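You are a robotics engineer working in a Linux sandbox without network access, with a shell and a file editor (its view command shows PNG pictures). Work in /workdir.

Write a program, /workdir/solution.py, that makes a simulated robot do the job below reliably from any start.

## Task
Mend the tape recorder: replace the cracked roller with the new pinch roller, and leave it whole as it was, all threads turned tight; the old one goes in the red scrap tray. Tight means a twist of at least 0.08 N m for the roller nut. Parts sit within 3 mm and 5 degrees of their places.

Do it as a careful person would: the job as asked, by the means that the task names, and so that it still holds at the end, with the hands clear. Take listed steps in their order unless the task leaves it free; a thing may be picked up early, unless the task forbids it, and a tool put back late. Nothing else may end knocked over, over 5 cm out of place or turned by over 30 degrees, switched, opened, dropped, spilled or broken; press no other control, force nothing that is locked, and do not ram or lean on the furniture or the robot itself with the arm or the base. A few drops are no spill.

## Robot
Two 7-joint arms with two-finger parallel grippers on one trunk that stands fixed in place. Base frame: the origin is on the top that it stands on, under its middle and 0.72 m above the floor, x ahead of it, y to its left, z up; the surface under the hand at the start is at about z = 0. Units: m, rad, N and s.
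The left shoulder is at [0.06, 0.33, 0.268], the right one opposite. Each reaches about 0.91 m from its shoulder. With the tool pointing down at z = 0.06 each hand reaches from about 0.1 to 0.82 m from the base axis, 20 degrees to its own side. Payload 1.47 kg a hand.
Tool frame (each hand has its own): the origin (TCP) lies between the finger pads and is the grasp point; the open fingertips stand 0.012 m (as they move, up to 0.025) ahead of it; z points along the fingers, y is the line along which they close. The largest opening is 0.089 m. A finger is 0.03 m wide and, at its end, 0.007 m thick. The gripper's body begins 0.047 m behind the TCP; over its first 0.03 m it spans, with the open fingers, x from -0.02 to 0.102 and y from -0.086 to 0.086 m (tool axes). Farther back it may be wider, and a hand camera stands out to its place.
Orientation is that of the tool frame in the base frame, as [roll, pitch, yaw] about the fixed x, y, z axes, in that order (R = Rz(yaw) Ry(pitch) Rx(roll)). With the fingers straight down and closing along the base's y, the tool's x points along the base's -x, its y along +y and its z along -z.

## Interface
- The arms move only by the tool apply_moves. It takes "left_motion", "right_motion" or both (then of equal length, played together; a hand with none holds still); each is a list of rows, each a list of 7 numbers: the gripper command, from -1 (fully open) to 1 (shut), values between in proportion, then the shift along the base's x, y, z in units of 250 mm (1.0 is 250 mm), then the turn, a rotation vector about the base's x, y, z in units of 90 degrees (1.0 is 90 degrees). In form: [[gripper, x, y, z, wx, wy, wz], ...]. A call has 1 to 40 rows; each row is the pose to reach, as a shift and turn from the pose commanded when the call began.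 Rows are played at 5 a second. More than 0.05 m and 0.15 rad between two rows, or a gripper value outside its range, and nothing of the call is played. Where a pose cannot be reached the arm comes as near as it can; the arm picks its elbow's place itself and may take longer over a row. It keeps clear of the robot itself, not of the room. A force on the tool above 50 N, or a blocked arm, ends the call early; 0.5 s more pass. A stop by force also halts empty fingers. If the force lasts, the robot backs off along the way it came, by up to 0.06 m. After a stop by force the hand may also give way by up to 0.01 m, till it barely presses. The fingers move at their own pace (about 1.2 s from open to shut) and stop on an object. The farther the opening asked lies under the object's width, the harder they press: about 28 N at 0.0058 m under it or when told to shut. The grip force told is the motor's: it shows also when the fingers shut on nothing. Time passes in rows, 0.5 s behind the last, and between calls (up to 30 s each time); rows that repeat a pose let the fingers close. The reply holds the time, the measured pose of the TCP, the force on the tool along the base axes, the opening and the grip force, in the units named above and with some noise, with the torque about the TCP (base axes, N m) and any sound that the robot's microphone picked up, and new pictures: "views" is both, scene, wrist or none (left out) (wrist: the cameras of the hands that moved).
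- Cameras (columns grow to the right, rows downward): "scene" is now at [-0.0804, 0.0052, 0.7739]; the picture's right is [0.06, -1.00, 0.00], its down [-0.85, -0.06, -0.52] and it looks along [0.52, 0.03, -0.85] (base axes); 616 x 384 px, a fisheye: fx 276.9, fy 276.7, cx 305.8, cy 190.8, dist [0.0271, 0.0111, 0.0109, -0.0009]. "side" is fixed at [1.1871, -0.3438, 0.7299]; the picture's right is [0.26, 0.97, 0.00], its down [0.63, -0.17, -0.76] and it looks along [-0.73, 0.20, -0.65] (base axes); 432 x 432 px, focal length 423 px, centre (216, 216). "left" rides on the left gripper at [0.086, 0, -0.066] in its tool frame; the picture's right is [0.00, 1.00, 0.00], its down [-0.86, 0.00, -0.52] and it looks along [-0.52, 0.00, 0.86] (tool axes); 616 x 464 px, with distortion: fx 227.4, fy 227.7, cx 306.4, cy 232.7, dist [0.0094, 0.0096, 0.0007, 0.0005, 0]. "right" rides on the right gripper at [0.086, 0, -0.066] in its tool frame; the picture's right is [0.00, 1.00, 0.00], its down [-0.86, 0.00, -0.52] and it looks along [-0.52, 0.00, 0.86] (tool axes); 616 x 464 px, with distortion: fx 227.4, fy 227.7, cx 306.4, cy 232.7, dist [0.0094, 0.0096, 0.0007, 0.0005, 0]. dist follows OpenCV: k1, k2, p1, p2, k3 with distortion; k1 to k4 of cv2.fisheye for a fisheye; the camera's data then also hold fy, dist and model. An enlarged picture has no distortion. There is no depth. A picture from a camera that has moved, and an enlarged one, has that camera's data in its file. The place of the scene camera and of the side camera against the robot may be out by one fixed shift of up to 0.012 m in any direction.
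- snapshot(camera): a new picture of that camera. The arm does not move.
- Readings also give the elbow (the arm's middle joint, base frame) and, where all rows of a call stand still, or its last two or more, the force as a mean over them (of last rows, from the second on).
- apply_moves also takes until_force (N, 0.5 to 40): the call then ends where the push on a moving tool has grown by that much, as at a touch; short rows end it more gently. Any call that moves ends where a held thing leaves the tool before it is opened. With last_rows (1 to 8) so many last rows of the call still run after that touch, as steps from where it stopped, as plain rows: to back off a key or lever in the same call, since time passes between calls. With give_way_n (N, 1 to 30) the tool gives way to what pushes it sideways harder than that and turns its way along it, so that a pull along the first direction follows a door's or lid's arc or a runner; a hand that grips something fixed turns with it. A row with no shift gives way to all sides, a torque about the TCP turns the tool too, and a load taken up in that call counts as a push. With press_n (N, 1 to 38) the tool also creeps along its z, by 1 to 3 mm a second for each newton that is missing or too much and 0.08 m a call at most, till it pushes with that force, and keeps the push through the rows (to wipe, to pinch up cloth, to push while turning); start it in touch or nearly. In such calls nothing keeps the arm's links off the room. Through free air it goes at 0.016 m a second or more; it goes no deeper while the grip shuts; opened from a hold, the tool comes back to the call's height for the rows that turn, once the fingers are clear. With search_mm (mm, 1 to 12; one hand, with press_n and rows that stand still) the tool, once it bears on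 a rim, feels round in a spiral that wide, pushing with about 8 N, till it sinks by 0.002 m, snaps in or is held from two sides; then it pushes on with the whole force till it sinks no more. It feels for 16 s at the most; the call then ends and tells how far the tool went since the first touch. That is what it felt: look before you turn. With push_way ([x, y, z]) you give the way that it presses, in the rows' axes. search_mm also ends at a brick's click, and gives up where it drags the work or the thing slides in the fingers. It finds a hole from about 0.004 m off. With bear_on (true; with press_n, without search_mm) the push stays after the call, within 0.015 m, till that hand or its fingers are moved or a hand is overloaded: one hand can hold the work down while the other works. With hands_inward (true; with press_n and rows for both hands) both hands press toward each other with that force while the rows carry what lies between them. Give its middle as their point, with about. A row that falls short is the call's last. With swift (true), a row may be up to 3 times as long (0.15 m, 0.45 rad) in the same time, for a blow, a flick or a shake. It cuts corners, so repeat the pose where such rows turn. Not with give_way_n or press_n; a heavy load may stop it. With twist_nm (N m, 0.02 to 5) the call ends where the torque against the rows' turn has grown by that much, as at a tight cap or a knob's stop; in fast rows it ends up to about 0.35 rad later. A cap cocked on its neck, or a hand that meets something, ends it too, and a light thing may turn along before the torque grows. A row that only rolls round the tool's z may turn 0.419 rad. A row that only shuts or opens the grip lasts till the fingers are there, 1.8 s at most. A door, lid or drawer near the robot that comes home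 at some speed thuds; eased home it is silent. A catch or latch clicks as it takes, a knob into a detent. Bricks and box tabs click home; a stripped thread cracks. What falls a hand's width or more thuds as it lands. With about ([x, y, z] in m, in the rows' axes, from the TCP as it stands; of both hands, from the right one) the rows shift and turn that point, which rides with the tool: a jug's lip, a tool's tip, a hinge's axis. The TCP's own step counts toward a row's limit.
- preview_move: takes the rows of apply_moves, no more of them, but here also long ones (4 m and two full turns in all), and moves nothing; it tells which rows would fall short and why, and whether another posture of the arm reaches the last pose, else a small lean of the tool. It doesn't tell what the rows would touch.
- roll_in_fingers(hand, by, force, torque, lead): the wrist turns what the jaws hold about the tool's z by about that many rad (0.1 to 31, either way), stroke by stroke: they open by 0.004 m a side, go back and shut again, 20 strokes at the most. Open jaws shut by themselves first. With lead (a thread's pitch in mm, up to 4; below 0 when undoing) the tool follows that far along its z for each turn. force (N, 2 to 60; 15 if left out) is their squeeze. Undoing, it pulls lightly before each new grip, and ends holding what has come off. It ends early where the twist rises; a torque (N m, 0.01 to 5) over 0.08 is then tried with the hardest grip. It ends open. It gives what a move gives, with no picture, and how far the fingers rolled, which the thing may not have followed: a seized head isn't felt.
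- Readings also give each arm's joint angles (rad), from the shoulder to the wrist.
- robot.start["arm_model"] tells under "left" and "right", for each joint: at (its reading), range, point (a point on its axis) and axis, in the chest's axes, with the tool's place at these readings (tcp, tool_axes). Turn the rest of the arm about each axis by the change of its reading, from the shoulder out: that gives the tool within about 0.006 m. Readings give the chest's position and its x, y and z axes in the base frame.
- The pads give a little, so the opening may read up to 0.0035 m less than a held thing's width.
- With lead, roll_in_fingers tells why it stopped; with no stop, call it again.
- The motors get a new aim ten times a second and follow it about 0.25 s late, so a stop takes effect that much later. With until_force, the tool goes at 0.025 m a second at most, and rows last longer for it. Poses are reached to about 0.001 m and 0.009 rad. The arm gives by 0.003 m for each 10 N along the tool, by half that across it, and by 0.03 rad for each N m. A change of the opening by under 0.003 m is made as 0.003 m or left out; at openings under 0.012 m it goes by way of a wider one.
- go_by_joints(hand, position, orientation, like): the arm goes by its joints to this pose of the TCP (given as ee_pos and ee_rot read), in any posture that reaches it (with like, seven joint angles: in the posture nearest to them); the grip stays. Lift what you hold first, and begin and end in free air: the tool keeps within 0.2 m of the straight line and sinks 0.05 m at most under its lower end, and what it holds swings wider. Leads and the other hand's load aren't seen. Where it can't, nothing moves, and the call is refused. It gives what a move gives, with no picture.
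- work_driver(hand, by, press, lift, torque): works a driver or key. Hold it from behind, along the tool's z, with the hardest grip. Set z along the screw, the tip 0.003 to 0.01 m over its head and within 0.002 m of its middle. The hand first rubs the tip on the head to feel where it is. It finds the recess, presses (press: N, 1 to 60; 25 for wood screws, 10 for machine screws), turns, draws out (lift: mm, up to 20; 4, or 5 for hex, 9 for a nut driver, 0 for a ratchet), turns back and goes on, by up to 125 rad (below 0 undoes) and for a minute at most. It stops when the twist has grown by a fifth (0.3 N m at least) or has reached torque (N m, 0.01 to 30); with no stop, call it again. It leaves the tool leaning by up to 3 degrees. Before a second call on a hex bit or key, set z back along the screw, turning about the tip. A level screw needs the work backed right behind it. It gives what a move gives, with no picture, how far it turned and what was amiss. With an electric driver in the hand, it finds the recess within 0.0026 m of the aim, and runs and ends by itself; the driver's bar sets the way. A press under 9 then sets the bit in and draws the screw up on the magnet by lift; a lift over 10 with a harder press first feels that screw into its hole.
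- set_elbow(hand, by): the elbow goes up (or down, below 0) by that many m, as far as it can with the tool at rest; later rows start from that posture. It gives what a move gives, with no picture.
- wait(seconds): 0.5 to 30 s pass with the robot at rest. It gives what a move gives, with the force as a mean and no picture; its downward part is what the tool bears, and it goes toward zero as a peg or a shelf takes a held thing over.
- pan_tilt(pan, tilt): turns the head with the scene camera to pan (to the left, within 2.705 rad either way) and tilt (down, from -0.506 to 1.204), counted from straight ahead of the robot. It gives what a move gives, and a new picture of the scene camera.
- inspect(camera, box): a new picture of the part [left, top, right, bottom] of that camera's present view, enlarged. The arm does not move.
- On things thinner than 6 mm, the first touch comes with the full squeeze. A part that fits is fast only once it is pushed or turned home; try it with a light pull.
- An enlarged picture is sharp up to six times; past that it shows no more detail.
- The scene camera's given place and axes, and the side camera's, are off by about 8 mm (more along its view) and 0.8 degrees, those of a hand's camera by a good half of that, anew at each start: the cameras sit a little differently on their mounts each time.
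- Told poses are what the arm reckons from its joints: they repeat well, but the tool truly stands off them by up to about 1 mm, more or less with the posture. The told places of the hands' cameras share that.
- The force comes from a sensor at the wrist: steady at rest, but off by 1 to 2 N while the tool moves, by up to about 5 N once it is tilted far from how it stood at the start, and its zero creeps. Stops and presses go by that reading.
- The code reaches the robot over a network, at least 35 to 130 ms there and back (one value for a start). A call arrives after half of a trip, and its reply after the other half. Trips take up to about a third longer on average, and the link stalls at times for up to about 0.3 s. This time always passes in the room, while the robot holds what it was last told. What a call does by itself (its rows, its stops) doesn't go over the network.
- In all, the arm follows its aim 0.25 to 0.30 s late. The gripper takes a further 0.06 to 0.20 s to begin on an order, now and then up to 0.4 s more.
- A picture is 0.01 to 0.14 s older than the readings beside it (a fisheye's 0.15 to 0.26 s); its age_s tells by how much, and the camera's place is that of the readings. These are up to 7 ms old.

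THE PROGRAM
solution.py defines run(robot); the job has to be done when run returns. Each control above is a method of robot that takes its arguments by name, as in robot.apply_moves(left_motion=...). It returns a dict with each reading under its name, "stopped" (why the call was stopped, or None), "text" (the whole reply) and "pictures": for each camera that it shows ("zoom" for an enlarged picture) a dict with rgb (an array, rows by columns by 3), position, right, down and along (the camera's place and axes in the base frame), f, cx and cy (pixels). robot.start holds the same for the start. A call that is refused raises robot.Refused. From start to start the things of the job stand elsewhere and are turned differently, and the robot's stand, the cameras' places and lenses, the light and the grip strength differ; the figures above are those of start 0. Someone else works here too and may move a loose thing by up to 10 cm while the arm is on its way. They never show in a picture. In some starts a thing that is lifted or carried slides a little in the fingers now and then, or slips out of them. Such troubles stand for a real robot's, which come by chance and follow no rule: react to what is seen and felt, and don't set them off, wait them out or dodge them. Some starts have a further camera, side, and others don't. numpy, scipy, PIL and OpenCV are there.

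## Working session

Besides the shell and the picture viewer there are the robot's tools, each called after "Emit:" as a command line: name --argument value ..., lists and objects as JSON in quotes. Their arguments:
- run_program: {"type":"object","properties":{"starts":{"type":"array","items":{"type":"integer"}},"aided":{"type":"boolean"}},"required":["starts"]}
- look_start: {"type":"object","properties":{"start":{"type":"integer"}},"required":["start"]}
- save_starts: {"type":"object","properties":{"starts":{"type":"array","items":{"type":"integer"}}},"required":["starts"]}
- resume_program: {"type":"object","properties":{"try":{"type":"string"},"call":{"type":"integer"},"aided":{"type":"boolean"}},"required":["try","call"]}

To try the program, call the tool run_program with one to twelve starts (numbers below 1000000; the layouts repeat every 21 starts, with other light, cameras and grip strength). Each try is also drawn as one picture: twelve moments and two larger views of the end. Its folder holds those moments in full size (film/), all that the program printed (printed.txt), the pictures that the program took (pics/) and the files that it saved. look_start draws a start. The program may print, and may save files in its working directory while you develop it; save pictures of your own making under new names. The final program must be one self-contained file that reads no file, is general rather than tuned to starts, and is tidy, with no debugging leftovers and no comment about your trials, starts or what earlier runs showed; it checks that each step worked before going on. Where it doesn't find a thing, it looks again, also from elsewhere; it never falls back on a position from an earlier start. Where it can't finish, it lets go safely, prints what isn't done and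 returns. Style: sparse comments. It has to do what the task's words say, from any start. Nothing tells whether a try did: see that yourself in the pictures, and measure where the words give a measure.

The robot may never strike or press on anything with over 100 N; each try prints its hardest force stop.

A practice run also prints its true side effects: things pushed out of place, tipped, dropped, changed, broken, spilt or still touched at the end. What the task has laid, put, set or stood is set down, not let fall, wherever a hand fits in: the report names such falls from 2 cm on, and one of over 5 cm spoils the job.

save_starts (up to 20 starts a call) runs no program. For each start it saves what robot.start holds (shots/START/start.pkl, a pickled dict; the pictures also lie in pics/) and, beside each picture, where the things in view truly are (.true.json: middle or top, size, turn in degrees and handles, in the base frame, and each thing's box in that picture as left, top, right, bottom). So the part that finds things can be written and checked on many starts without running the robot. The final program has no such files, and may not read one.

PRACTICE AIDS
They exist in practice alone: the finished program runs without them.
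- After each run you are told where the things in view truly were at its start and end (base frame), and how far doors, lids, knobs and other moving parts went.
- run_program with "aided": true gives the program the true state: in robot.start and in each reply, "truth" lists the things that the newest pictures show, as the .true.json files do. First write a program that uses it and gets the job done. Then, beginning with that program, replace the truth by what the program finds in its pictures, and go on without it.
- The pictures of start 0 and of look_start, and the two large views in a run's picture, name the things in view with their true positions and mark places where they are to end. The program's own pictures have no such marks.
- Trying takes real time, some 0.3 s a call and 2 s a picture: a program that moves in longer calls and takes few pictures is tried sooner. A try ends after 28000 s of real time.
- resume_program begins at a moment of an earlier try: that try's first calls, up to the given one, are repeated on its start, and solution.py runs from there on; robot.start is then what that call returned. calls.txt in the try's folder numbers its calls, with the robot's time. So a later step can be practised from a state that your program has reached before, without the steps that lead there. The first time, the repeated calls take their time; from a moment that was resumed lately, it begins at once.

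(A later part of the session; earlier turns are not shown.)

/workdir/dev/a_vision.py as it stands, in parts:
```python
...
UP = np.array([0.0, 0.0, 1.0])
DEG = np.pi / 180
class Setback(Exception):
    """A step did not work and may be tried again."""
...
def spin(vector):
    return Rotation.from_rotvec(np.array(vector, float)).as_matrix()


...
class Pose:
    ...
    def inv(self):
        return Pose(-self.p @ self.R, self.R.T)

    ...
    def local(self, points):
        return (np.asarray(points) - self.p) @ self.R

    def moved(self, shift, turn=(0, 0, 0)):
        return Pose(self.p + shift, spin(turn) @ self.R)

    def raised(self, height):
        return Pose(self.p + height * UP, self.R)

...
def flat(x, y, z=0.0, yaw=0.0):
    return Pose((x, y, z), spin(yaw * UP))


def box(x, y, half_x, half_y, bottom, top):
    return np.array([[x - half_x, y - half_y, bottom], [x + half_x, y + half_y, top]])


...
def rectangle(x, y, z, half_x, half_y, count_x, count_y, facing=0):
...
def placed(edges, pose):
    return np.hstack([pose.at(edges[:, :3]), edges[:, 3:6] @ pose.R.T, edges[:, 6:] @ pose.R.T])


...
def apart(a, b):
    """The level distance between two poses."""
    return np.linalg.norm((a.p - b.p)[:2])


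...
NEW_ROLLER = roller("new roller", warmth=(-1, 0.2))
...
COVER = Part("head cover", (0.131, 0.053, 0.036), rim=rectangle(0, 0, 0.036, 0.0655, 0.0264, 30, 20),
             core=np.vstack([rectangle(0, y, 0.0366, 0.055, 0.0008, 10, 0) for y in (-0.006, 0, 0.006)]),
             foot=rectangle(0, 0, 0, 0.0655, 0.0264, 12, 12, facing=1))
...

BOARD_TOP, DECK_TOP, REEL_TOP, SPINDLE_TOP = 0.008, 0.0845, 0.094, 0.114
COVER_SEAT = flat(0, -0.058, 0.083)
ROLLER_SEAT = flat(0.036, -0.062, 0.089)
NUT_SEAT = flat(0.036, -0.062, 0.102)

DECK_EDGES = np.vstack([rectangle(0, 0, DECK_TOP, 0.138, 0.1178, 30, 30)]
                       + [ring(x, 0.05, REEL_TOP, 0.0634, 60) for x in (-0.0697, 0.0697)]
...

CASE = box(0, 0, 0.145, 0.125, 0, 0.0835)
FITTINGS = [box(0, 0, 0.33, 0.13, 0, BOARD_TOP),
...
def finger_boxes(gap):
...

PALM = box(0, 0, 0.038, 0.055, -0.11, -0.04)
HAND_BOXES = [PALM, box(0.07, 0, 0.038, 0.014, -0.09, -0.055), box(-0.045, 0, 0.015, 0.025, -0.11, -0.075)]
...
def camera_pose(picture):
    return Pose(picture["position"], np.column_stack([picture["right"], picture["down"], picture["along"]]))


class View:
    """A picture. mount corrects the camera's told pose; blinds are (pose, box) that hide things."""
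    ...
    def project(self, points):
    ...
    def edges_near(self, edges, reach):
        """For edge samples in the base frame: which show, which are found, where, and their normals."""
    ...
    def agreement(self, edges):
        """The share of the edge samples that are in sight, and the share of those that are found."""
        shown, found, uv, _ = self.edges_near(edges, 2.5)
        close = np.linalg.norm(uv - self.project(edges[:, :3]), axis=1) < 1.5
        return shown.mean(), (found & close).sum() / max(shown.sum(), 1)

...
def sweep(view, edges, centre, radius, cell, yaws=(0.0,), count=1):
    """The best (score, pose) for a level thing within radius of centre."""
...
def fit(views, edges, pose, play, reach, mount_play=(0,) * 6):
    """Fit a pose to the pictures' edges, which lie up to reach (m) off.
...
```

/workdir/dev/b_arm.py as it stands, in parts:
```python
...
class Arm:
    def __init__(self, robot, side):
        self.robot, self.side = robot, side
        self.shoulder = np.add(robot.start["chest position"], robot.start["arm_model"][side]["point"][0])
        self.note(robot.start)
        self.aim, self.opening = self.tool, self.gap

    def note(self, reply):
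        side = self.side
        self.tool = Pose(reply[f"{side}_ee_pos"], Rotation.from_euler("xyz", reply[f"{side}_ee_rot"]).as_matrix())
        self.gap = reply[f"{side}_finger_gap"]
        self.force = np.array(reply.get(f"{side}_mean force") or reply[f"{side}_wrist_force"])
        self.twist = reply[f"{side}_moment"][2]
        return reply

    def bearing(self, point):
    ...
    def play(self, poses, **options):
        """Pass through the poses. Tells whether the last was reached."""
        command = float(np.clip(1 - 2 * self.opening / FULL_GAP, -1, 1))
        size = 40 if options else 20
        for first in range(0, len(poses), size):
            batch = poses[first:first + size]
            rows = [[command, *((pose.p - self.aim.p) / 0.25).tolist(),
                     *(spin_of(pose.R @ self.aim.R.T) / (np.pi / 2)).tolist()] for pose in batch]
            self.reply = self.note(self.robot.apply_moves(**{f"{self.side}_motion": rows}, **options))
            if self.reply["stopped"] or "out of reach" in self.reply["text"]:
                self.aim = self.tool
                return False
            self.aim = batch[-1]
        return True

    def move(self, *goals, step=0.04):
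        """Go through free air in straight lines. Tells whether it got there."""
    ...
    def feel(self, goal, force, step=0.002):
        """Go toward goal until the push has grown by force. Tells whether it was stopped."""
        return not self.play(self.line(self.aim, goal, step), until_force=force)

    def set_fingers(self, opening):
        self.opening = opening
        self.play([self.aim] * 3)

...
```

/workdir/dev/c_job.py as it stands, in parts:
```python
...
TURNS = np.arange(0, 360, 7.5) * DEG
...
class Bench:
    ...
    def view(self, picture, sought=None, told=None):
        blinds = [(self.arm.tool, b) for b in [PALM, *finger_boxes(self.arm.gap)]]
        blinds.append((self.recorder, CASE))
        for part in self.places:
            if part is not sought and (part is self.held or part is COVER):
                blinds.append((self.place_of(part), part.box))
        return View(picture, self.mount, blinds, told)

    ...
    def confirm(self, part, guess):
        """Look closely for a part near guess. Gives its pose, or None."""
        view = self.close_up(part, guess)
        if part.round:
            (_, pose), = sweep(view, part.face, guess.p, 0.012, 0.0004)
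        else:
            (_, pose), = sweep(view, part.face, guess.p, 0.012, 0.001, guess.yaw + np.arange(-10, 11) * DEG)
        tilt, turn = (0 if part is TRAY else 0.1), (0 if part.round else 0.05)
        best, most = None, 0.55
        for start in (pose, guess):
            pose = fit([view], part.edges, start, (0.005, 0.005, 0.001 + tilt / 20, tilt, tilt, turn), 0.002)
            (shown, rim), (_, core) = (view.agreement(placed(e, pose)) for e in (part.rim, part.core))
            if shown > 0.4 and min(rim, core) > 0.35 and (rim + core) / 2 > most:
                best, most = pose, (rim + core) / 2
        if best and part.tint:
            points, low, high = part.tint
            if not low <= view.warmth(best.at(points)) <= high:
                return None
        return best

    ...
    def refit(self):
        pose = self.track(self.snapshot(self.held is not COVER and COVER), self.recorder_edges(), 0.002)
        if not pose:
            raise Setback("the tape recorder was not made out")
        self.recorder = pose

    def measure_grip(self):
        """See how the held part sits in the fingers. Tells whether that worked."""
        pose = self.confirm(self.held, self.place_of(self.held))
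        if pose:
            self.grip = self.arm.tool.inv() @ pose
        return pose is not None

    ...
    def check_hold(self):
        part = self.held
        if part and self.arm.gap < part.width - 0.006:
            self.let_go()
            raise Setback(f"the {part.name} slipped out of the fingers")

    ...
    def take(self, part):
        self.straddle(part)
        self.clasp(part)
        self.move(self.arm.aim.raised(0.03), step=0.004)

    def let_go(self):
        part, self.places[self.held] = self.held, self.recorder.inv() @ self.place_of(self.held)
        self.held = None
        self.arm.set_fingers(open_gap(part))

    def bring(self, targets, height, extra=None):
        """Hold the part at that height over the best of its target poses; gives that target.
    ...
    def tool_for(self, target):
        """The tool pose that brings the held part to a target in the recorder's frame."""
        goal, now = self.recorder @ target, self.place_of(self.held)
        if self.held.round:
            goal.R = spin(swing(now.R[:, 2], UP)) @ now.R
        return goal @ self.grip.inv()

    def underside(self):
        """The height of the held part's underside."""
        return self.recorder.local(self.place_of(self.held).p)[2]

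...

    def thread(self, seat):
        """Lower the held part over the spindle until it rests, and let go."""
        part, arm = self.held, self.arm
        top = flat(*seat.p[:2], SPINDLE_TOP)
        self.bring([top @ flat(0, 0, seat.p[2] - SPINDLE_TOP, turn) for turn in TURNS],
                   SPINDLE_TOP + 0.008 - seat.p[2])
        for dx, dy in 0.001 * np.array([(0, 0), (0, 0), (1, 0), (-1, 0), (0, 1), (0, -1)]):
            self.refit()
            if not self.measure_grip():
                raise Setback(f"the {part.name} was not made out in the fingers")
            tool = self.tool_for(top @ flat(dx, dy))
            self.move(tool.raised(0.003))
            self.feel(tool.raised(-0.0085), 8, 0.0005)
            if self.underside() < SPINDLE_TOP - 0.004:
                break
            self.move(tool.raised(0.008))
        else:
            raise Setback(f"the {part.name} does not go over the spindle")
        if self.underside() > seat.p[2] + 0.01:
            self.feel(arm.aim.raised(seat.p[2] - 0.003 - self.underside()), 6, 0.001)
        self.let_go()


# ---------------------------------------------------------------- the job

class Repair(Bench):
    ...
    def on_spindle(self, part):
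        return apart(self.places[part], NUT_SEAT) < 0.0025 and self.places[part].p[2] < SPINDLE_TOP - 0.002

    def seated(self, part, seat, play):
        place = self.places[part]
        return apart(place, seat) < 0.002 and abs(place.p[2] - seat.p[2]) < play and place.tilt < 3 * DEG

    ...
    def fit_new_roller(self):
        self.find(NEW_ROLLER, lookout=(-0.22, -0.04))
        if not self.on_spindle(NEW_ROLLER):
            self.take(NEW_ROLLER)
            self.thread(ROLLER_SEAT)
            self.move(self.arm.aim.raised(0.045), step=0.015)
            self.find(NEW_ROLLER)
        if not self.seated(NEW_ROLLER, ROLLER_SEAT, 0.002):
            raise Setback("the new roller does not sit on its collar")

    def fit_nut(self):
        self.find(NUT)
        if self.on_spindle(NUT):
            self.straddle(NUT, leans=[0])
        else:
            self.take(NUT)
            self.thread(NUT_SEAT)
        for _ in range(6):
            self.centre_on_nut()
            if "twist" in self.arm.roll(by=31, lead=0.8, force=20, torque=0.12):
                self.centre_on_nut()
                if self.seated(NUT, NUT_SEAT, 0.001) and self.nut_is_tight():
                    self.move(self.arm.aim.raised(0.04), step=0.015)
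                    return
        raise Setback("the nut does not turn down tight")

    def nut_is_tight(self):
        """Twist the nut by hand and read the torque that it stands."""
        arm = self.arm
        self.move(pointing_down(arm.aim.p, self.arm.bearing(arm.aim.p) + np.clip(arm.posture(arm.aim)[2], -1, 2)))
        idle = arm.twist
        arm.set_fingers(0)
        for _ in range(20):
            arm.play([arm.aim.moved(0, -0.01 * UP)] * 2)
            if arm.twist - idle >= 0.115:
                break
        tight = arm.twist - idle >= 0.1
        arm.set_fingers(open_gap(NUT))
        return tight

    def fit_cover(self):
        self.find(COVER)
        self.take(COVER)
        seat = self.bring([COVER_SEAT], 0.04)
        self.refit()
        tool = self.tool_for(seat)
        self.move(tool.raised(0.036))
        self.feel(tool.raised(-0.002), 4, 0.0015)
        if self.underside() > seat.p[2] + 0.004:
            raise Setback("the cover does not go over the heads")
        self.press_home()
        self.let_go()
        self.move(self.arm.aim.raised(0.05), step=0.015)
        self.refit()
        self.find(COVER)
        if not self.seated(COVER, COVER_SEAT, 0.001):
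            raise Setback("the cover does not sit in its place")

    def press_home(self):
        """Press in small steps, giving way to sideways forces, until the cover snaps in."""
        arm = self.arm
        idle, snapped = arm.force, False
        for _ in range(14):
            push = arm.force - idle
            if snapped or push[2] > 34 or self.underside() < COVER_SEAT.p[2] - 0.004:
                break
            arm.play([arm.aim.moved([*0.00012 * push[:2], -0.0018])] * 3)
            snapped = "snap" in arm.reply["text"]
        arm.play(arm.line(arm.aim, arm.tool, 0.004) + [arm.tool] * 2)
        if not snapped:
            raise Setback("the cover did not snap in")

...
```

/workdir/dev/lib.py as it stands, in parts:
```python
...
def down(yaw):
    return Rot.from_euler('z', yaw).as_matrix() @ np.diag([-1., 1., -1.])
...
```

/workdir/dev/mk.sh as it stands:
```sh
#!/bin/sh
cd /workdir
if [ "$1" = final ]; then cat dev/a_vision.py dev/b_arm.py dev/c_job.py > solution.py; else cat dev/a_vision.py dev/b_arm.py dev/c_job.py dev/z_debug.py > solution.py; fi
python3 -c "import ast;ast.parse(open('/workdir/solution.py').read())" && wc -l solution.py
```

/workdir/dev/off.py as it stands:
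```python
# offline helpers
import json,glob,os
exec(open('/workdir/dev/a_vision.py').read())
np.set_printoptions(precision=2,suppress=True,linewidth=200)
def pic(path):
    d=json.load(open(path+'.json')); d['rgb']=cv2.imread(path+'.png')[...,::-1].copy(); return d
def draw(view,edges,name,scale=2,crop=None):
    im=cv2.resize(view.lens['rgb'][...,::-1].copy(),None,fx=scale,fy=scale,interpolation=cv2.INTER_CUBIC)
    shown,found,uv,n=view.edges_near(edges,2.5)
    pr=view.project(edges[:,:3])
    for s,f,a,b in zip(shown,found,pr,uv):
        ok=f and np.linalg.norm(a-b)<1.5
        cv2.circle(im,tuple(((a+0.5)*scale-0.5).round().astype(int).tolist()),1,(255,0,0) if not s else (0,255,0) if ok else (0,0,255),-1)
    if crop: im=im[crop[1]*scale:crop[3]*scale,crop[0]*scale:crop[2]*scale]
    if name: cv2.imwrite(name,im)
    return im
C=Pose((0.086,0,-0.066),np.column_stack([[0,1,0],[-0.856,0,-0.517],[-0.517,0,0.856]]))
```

View /tmp/v/a.png

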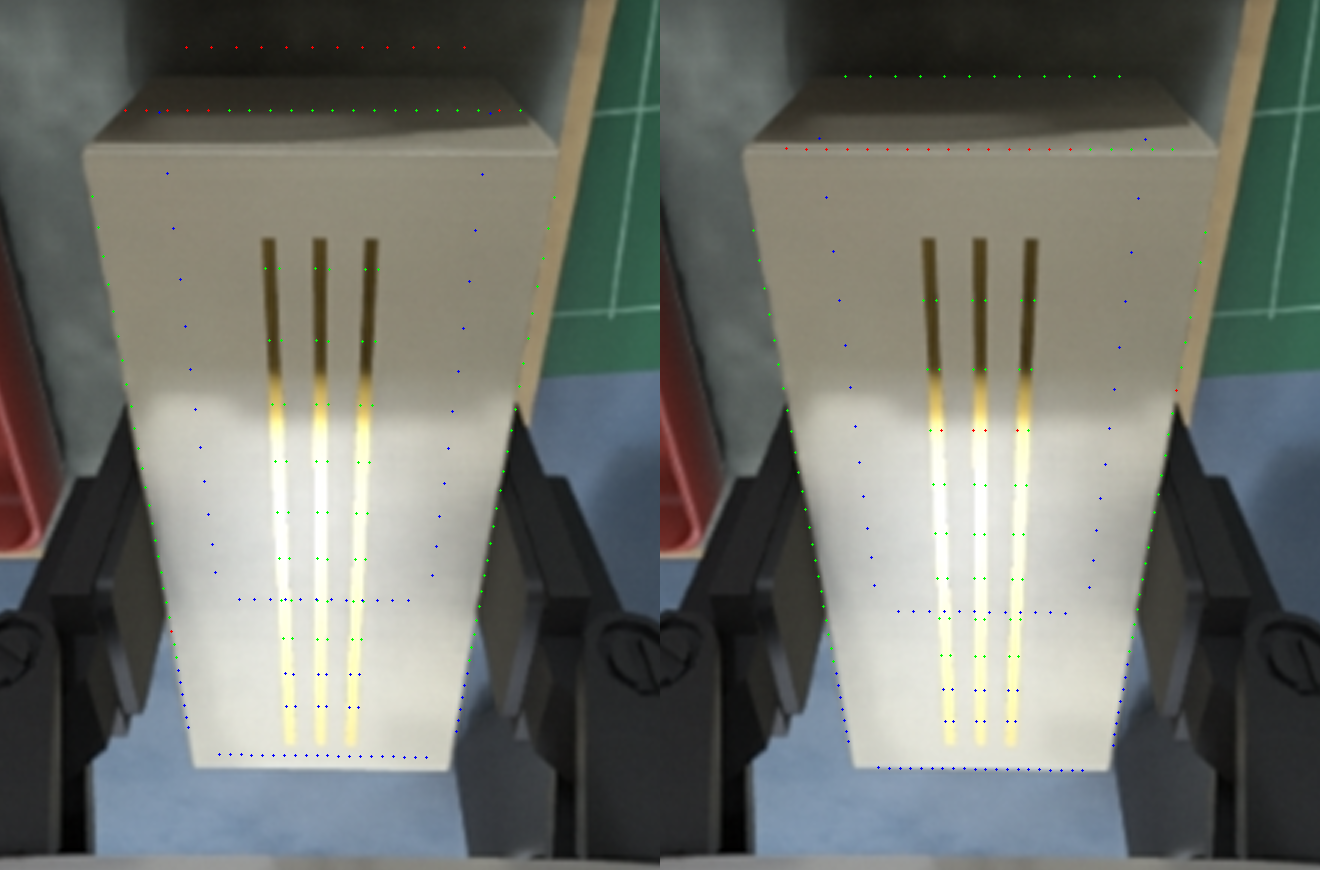

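```bash
cd /workdir; python3 - <<'E'
s=open('dev/a_vision.py').read()
s=s.replace("PALM = box(0, 0, 0.038, 0.055, -0.11, -0.04)","PALM = box(0, 0, 0.038, 0.055, -0.11, -0.047)")
s=s.replace("rectangle(0, y, 0.0366, 0.055, 0.0008, 10, 0)","rectangle(0, y, 0.0366, 0.055, 0.0008, 8, 3)")
s=s.replace("CASE = box(0, 0, 0.145, 0.125, 0, 0.0835)","CASE = box(0, 0, 0.145, 0.125, 0, DECK_TOP)")
s=s.replace("BOARD_TOP, DECK_TOP, REEL_TOP, SPINDLE_TOP = 0.008, 0.0845, 0.094, 0.114","BOARD_TOP, DECK_TOP, REEL_TOP, SPINDLE_TOP = 0.008, 0.083, 0.094, 0.114")
s=s.replace("rectangle(0, 0, DECK_TOP, 0.138, 0.1178, 30, 30)","rectangle(0, 0, 0.0845, 0.138, 0.1178, 30, 30)")
s=s.replace("COVER_SEAT = flat(0, -0.058, 0.083)","COVER_SEAT = flat(0, -0.058, DECK_TOP)")
open('dev/a_vision.py','w').write(s)
E
python3 - <<'E'
exec(open('/workdir/dev/off.py').read())
F=flat(0.4668,0.1325,0,174.68*DEG); M=Pose(np.array([.8,.9,-5.5])/1000,spin(np.array([.21,-.47,-.09])*DEG))
for n,g in (('039',flat(.245,.0742,.0384)),('045',flat(.249,.074,.008)),('177',flat(0,-.058,.123)),('170',flat(.249,.074,.008)),('030',COVER_SEAT)):
    p=pic(f'/workdir/runs/019_start1/pics/{n}_left'); T=camera_pose(p)@C.inv()
    v=View(p,M,[(T,b) for b in [PALM,*finger_boxes(0.053)]])
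    r=sweep(v,COVER.face,(F@g).p,0.012,0.001,F.yaw+np.arange(-10,11)*DEG)
    for st in (r[0][1],F@g):
        q=fit([v],COVER.edges,st,(.005,.005,.006,.1,.1,.05),0.002)
        e=placed(COVER.core[np.abs(COVER.core[:,4])>0.5],q); sh,fo,uv,_=v.edges_near(e,4)
        d=np.linalg.norm(uv-v.project(e[:,:3]),axis=1)
        print(n,F.local(st.p)*1000,F.local(q.p)*1000,round(q.tilt/DEG,1),[np.round(v.agreement(placed(x,q)),2) for x in (COVER.rim,COVER.core,COVER.edges)],((uv-v.project(e[:,:3]))[:,1]*fo)[[1,4,7,10,13,16]])
E
cat dev/a_vision.py dev/b_arm.py > solution.py; cat >> solution.py <<'E'
def run(robot):
    a = Arm(robot, 'left'); a.opening = 0
    def log(t): print(t, a.reply['time_s'], np.round(a.tool.p*1000,1), a.force, a.reply['left_moment'], a.gap, [l[:300] for l in a.reply['text'].split('\n') if not l.startswith(('left_','right_','time_s','chest','head pan'))], [(t['centre'],t['tilt']) for t in a.reply.get('truth',[]) if t['name']=='pinch roller'])
    base = a.tool
    print(np.round(base.p*1000,1))
    for k,(dx,dy) in enumerate([(0,0),(0.0005,0),(-0.0005,0),(0,0.0005),(0,-0.0005)]):
        a.move(base.moved((dx,dy,0.003))); log('up')
        a.feel(base.moved((dx,dy,-0.006)), 4, 0.0005); log('feel')
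        if a.tool.p[2] > base.p[2]-0.002:
            a.play([a.aim]*3, press_n=6, search_mm=2); log('search')
            a.aim = a.tool
            a.move(a.tool.raised(0.001)); log('x')
E
```

```text
039 [244.    74.11  38.4 ] [245.18  74.88  38.02] 1.1 [array([0.8 , 0.91]), array([1.  , 0.73]), array([0.74, 0.84])] [1.17 0.35 1.   0.04 0.95 0.02]
039 [245.   74.2  38.4] [245.19  74.86  38.01] 1.1 [array([0.8 , 0.92]), array([1.  , 0.73]), array([0.74, 0.85])] [1.17 0.36 1.   0.04 0.96 0.02]
045 [247.91  74.9    8.  ] [249.31  74.91   7.59] 0.4 [array([1., 1.]), array([1.  , 0.85]), array([0.83, 0.94])] [-0.59  0.93 -0.58  0.76 -0.66  0.96]
045 [249.  74.   8.] [249.31  74.9    7.59] 0.4 [array([1., 1.]), array([1.  , 0.85]), array([0.83, 0.94])] [-0.59  0.93 -0.58  0.76 -0.66  0.96]
177 [ -1.09 -57.1  123.  ] [  0.27 -56.71 123.01] 1.1 [array([0.8 , 0.86]), array([1. , 0.8]), array([0.74, 0.85])] [2.68 0.1  2.57 0.14 2.45 0.08]
177 [ -0. -58. 123.] [  0.39 -56.95 123.33] 0.1 [array([0.8 , 0.96]), array([1.  , 0.83]), array([0.74, 0.91])] [-1.33  0.64 -1.36  0.82 -1.43  0.83]
170 [247.91  74.9    8.  ] [249.17  74.28   7.68] 0.2 [array([1., 1.]), array([1.  , 0.82]), array([0.83, 0.93])] [-0.67  0.84 -0.75  0.7  -0.67  1.14]
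170 [249.  74.   8.] [249.17  74.27   7.68] 0.2 [array([1., 1.]), array([1.  , 0.82]), array([0.83, 0.93])] [-0.67  0.84 -0.75  0.7  -0.67  1.14]
030 [ -1.   -58.09  83.  ] [  0.38 -57.34  82.53] 1.2 [array([1.  , 0.89]), array([1.  , 0.62]), array([0.83, 0.8 ])] [1.09 0.   1.02 0.   1.1  0.  ]
030 [ -0. -58.  83.] [  0.39 -57.33  82.53] 1.2 [array([1.  , 0.89]), array([1.  , 0.62]), array([0.83, 0.8 ])] [1.12 0.   1.02 0.   1.1  0.  ]
```

Emit:
resume_program --try "019_start1" --call 100

```text
start 1: the program ran to its end; ended at 397 s after 20 calls; force stops 0; side effects: reel roller is still touched; picture: runs/020_start1/film.png
truly, at the start (base frame, m): tape recorder middle [0.466, 0.133, 0.061], turned 174.0 degrees; pinch roller middle [0.686, 0.172, 0.014], turned 174.0 degrees; head cover middle [0.472, 0.191, 0.101], turned 174.0 degrees; red scrap tray inside top [0.226, 0.197, 0.012], turned 174.0 degrees; red scrap tray middle [0.226, 0.197, 0.019], turned 174.0 degrees; repair board middle [0.466, 0.133, 0.004], turned 174.0 degrees; recorder leaflet middle [0.579, -0.248, 0.107], turned 163.0 degrees
truly, at the end (base frame, m): tape recorder middle [0.466, 0.133, 0.061], turned 174.0 degrees; pinch roller middle [0.436, 0.198, 0.096], turned 110.0 degrees; roller nut middle [0.366, 0.182, 0.089], turned -16.0 degrees; head cover middle [0.212, 0.082, 0.026], turned 175.0 degrees; cracked roller middle [0.229, 0.197, 0.018], turned 154.0 degrees; red scrap tray inside top [0.226, 0.197, 0.012], turned 174.0 degrees; repair board middle [0.466, 0.133, 0.004], turned 174.0 degrees; red scrap tray middle [0.226, 0.197, 0.019], turned 174.0 degrees; recorder leaflet middle [0.579, -0.248, 0.107], turned 163.0 degrees
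n the tool changed by as much as was asked; the commanded pose now lies on the row's line, as far along as the tool got"] []
search 371.8 [436.  198.5 118. ] [-0.65 -0.33  3.71] [0.02, -0.03, 0.02] 0.0275 ["left joints allow a turn about the tool's z of: [1.92, -4.189]", 'the left tool went since the first touch: [-0.0004, 0.0009, -0.0173]', 'stopped in row 3 (left hand): it sank and bears again, or is held from two sides; the commanded pose is now the measured one'] []
x 372.8 [436.1 198.6 118.9] [ 0.4 -0.5 -0.9] [0.03, -0.02, 0.02] 0.0275 ["left joints allow a turn about the tool's z of: [1.92, -4.189]"] []
up 373.8 [436.7 198.3 138.4] [ 0.1 -0.2 -0.8] [0.03, 0.01, 0.01] 0.0275 ["left joints allow a turn about the tool's z of: [1.92, -4.189]"] []
feel 376.7 [437.1 198.2 135.6] [ 0.1 -0.2  0. ] [0.03, 0.02, 0.01] 0.0275 ["left joints allow a turn about the tool's z of: [1.92, -4.189]", "stopped in row 12 (left hand): the force on the tool changed by as much as was asked; the commanded pose now lies on the row's line, as far along as the tool got"] []
search 383.6 [436.2 198.3 118. ] [-0.66 -0.6   3.65] [0.01, 0.04, 0.02] 0.0275 ["left joints allow a turn about the tool's z of: [1.92, -4.189]", 'the left tool went since the first touch: [-0.0008, 0.0004, -0.0174]', 'stopped in row 3 (left hand): it sank and bears again, or is held from two sides; the commanded pose is now the measured one'] []
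x 384.6 [436.3 198.5 118.7] [ 0.5 -0.2 -0.8] [0.02, 0.01, 0.02] 0.0275 ["left joints allow a turn about the tool's z of: [1.92, -4.189]"] []
up 385.6 [436.7 197.7 139. ] [-0.1  1.1 -0.8] [0.03, 0.02, 0.01] 0.0275 ["left joints allow a turn about the tool's z of: [1.92, -4.189]"] []
feel 388.6 [437.1 197.5 135.5] [-0.1  0.1 -0.3] [0.03, 0.01, 0.01] 0.0275 ["left joints allow a turn about the tool's z of: [1.92, -4.189]", "stopped in row 12 (left hand): the force on the tool changed by as much as was asked; the commanded pose now lies on the row's line, as far along as the tool got"] []
search 395.8 [436.3 198.5 117.9] [-0.87 -0.08  3.7 ] [-0.01, -0.04, 0.02] 0.0275 ["left joints allow a turn about the tool's z of: [1.92, -4.189]", 'the left tool went since the first touch: [-0.0006, 0.0008, -0.0173]', 'stopped in row 3 (left hand): it sank and bears again, or is held from two sides; the commanded pose is now the measured one'] []
x 396.8 [436.2 198.4 118.9] [ 0.6 -0.4 -1.2] [0.02, 0.0, 0.02] 0.0275 ["left joints allow a turn about the tool's z of: [1.92, -4.189]"] []
```

```bash
cd /workdir; sed 's/"left joints allow[^"]*"//; s/stopped in row//' runs/020_start1/printed.txt | cut -c1-190
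```

```text
[437.  197.8 135.4]
up 337.8 [437.1 197.9 137.3] [ 0.  -0.2 -0.5] [0.03, -0.01, 0.01] 0.0275 [] []
feel 340.1 [437.1 197.9 135.3] [ 0.  -0.1  0.1] [0.01, -0.01, 0.02] 0.0275 [, " 9 (left hand): the force on the tool changed by as much as was asked; the commanded pose now lies on the row's
search 347.2 [436.  198.2 118. ] [-0.14 -0.33  3.62] [0.02, 0.01, 0.02] 0.0275 [, 'the left tool went since the first touch: [-0.001, 0.0004, -0.0174]', ' 3 (left hand): it sank and bears ag
x 348.2 [435.9 198.3 118.6] [ 0.6 -0.2 -1. ] [0.0, -0.02, 0.02] 0.0275 [] []
up 349.2 [437.2 198.1 139. ] [-2.2 -0.6 -0.8] [0.01, 0.05, 0.01] 0.0275 [] []
feel 351.7 [437.1 198.1 135.8] [-0.8 -0.3 -0.7] [0.03, -0.01, 0.01] 0.0275 [, " 9 (left hand): the force on the tool changed by as much as was asked; the commanded pose now lies on the row's
search 359.7 [436.5 197.8 118. ] [-1.64  0.11  3.83] [0.02, 0.03, 0.02] 0.0275 [, 'the left tool went since the first touch: [-0.0008, -0.0005, -0.0175]', ' 3 (left hand): it sank and bears 
x 360.7 [436.5 197.6 118.8] [ 0.  -0.2 -0.7] [0.03, 0.0, 0.02] 0.0275 [] []
up 361.7 [436.5 197.6 138.4] [-0.3 -0.2 -1.1] [0.03, -0.05, 0.01] 0.0275 [] []
feel 364.7 [436.6 197.5 135.4] [-0.2 -0.2  0. ] [0.03, -0.02, 0.01] 0.0275 [, " 12 (left hand): the force on the tool changed by as much as was asked; the commanded pose now lies on the row'
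search 371.8 [436.  198.5 118. ] [-0.65 -0.33  3.71] [0.02, -0.03, 0.02] 0.0275 [, 'the left tool went since the first touch: [-0.0004, 0.0009, -0.0173]', ' 3 (left hand): it sank and bears 
x 372.8 [436.1 198.6 118.9] [ 0.4 -0.5 -0.9] [0.03, -0.02, 0.02] 0.0275 [] []
up 373.8 [436.7 198.3 138.4] [ 0.1 -0.2 -0.8] [0.03, 0.01, 0.01] 0.0275 [] []
feel 376.7 [437.1 198.2 135.6] [ 0.1 -0.2  0. ] [0.03, 0.02, 0.01] 0.0275 [, " 12 (left hand): the force on the tool changed by as much as was asked; the commanded pose now lies on the row's
search 383.6 [436.2 198.3 118. ] [-0.66 -0.6   3.65] [0.01, 0.04, 0.02] 0.0275 [, 'the left tool went since the first touch: [-0.0008, 0.0004, -0.0174]', ' 3 (left hand): it sank and bears a
x 384.6 [436.3 198.5 118.7] [ 0.5 -0.2 -0.8] [0.02, 0.01, 0.02] 0.0275 [] []
up 385.6 [436.7 197.7 139. ] [-0.1  1.1 -0.8] [0.03, 0.02, 0.01] 0.0275 [] []
feel 388.6 [437.1 197.5 135.5] [-0.1  0.1 -0.3] [0.03, 0.01, 0.01] 0.0275 [, " 12 (left hand): the force on the tool changed by as much as was asked; the commanded pose now lies on the row's
search 395.8 [436.3 198.5 117.9] [-0.87 -0.08  3.7 ] [-0.01, -0.04, 0.02] 0.0275 [, 'the left tool went since the first touch: [-0.0006, 0.0008, -0.0173]', ' 3 (left hand): it sank and bears
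x 396.8 [436.2 198.4 118.9] [ 0.6 -0.4 -1.2] [0.02, 0.0, 0.02] 0.0275 [] []
```

```bash
cd /workdir; python3 - <<'E'
s=open('dev/a_vision.py').read()
s=s.replace("rectangle(0, y, 0.0366, 0.055, 0.0008, 8, 3)","rectangle(0, y, 0.0366, 0.0553, 0.0008, 8, 3)")
s=s.replace("BOARD_TOP, DECK_TOP, REEL_TOP, SPINDLE_TOP = 0.008, 0.083, 0.094, 0.114","BOARD_TOP, DECK_TOP, REEL_TOP = 0.008, 0.083, 0.094\nTHREAD_START, SPINDLE_TOP = 0.107, 0.114")
open('dev/a_vision.py','w').write(s)
s=open('dev/b_arm.py').read()
s=s.replace("        self.note(robot.start)\n","        self.heard = \"\"\n        self.note(robot.start)\n")
s=s.replace("""        self.twist = reply[f"{side}_moment"][2]
""","""        self.twist = reply[f"{side}_moment"][2]
        self.heard += str(reply.get("heard") or "")
""")
s=s.replace("""            self.reply = self.note(self.robot.apply_moves(**{f"{self.side}_motion": rows}, **options))
            if self.reply["stopped"] or "out of reach" in self.reply["text"]:""","""            reply = self.note(self.robot.apply_moves(**{f"{self.side}_motion": rows}, **options))
            if reply["stopped"] or "out of reach" in reply["text"]:""")
s=s.replace("""    def set_fingers(self""",'''    def seek_hole(self):
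        """Feel round in a small spiral until the load sinks, and follow it down."""
        self.play([self.aim] * 3, press_n=6, search_mm=3)
        self.aim = self.tool

    def set_fingers(self''')
open('dev/b_arm.py','w').write(s)
s=open('dev/c_job.py').read()
s=s.replace("""            (shown, rim), (_, core) = (view.agreement(placed(e, pose)) for e in (part.rim, part.core))
            if shown > 0.4 and min(rim, core) > 0.35 and (rim + core) / 2 > most:
                best, most = pose, (rim + core) / 2
""","""            (shown, rim), (_, core), (_, whole) = (view.agreement(placed(edges, pose))
                                                   for edges in (part.rim, part.core, part.edges))
            if shown > 0.4 and min(rim, core) > 0.35 and whole > most:
                best, most = pose, whole
""")
a=s.index("    def thread(self, seat):"); b=s.index("# ---------------------------------------------------------------- the job")
s=s[:a]+'''    def slip_on(self, rest):
        """Lower the held part over the spindle to the height where it rests, and let go."""
        part, seat = self.held, flat(*NUT_SEAT.p[:2], rest)
        above = SPINDLE_TOP - rest
        self.bring([seat @ flat(0, 0, 0, turn) for turn in TURNS], above + 0.008)
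        for _ in range(3):
            self.refit()
            if not self.measure_grip():
                raise Setback(f"the {part.name} was not made out in the fingers")
            tool = self.tool_for(seat)
            self.move(tool.raised(above + 0.003))
            self.feel(tool.raised(-0.002), 4, 0.0008)
            for _ in ("tip", "shoulder"):
                if self.underside() > rest + 0.0025:
                    self.arm.seek_hole()
                    self.check_hold()
            if self.underside() < rest + 0.0025 and apart(self.arm.tool, tool) < 0.003:
                return self.let_go()
            self.move(self.arm.aim.raised(SPINDLE_TOP + 0.008 - self.underside()), step=0.004)
        raise Setback(f"the {part.name} does not go down the spindle")


'''+s[b:]
s=s.replace("""        if not self.on_spindle(NEW_ROLLER):
            self.take(NEW_ROLLER)
            self.thread(ROLLER_SEAT)""","""        if not self.seated(NEW_ROLLER, ROLLER_SEAT, 0.002):
            self.take(NEW_ROLLER)
            self.slip_on(ROLLER_SEAT.p[2])""")
s=s.replace("self.thread(NUT_SEAT)","self.slip_on(THREAD_START)")
s=s.replace("""        self.move(self.arm.aim.raised(0.03), step=0.004)""","""        self.move(self.arm.aim.raised(0.036), step=0.004)""")
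s=s.replace("""        for _ in range(20):
            arm.play([arm.aim.moved(0, -0.01 * UP)] * 2)""","""        for _ in range(25):
            arm.play([arm.aim.moved(0, -0.005 * UP)])""")
s=s.replace("""        self.feel(tool.raised(-0.002), 4, 0.0015)
        if self.underside() > seat.p[2] + 0.004:""","""        self.arm.heard = ""
        self.feel(tool.raised(-0.002), 4, 0.0015)
        if self.underside() > seat.p[2] + 0.004:""")
s=s.replace("""        idle, snapped = arm.force, False
""","""        idle = arm.force
""").replace("if snapped or push[2] > 34",'if "snap" in arm.heard or push[2] > 34').replace("""            snapped = "snap" in arm.reply["text"]
""","").replace("if not snapped:",'if "snap" not in arm.heard:')
s=s.replace("self.seated(COVER, COVER_SEAT, 0.001)","self.seated(COVER, COVER_SEAT, 0.0012)")
open('dev/c_job.py','w').write(s)
E
dev/mk.sh
```

```text
1135 solution.py
```

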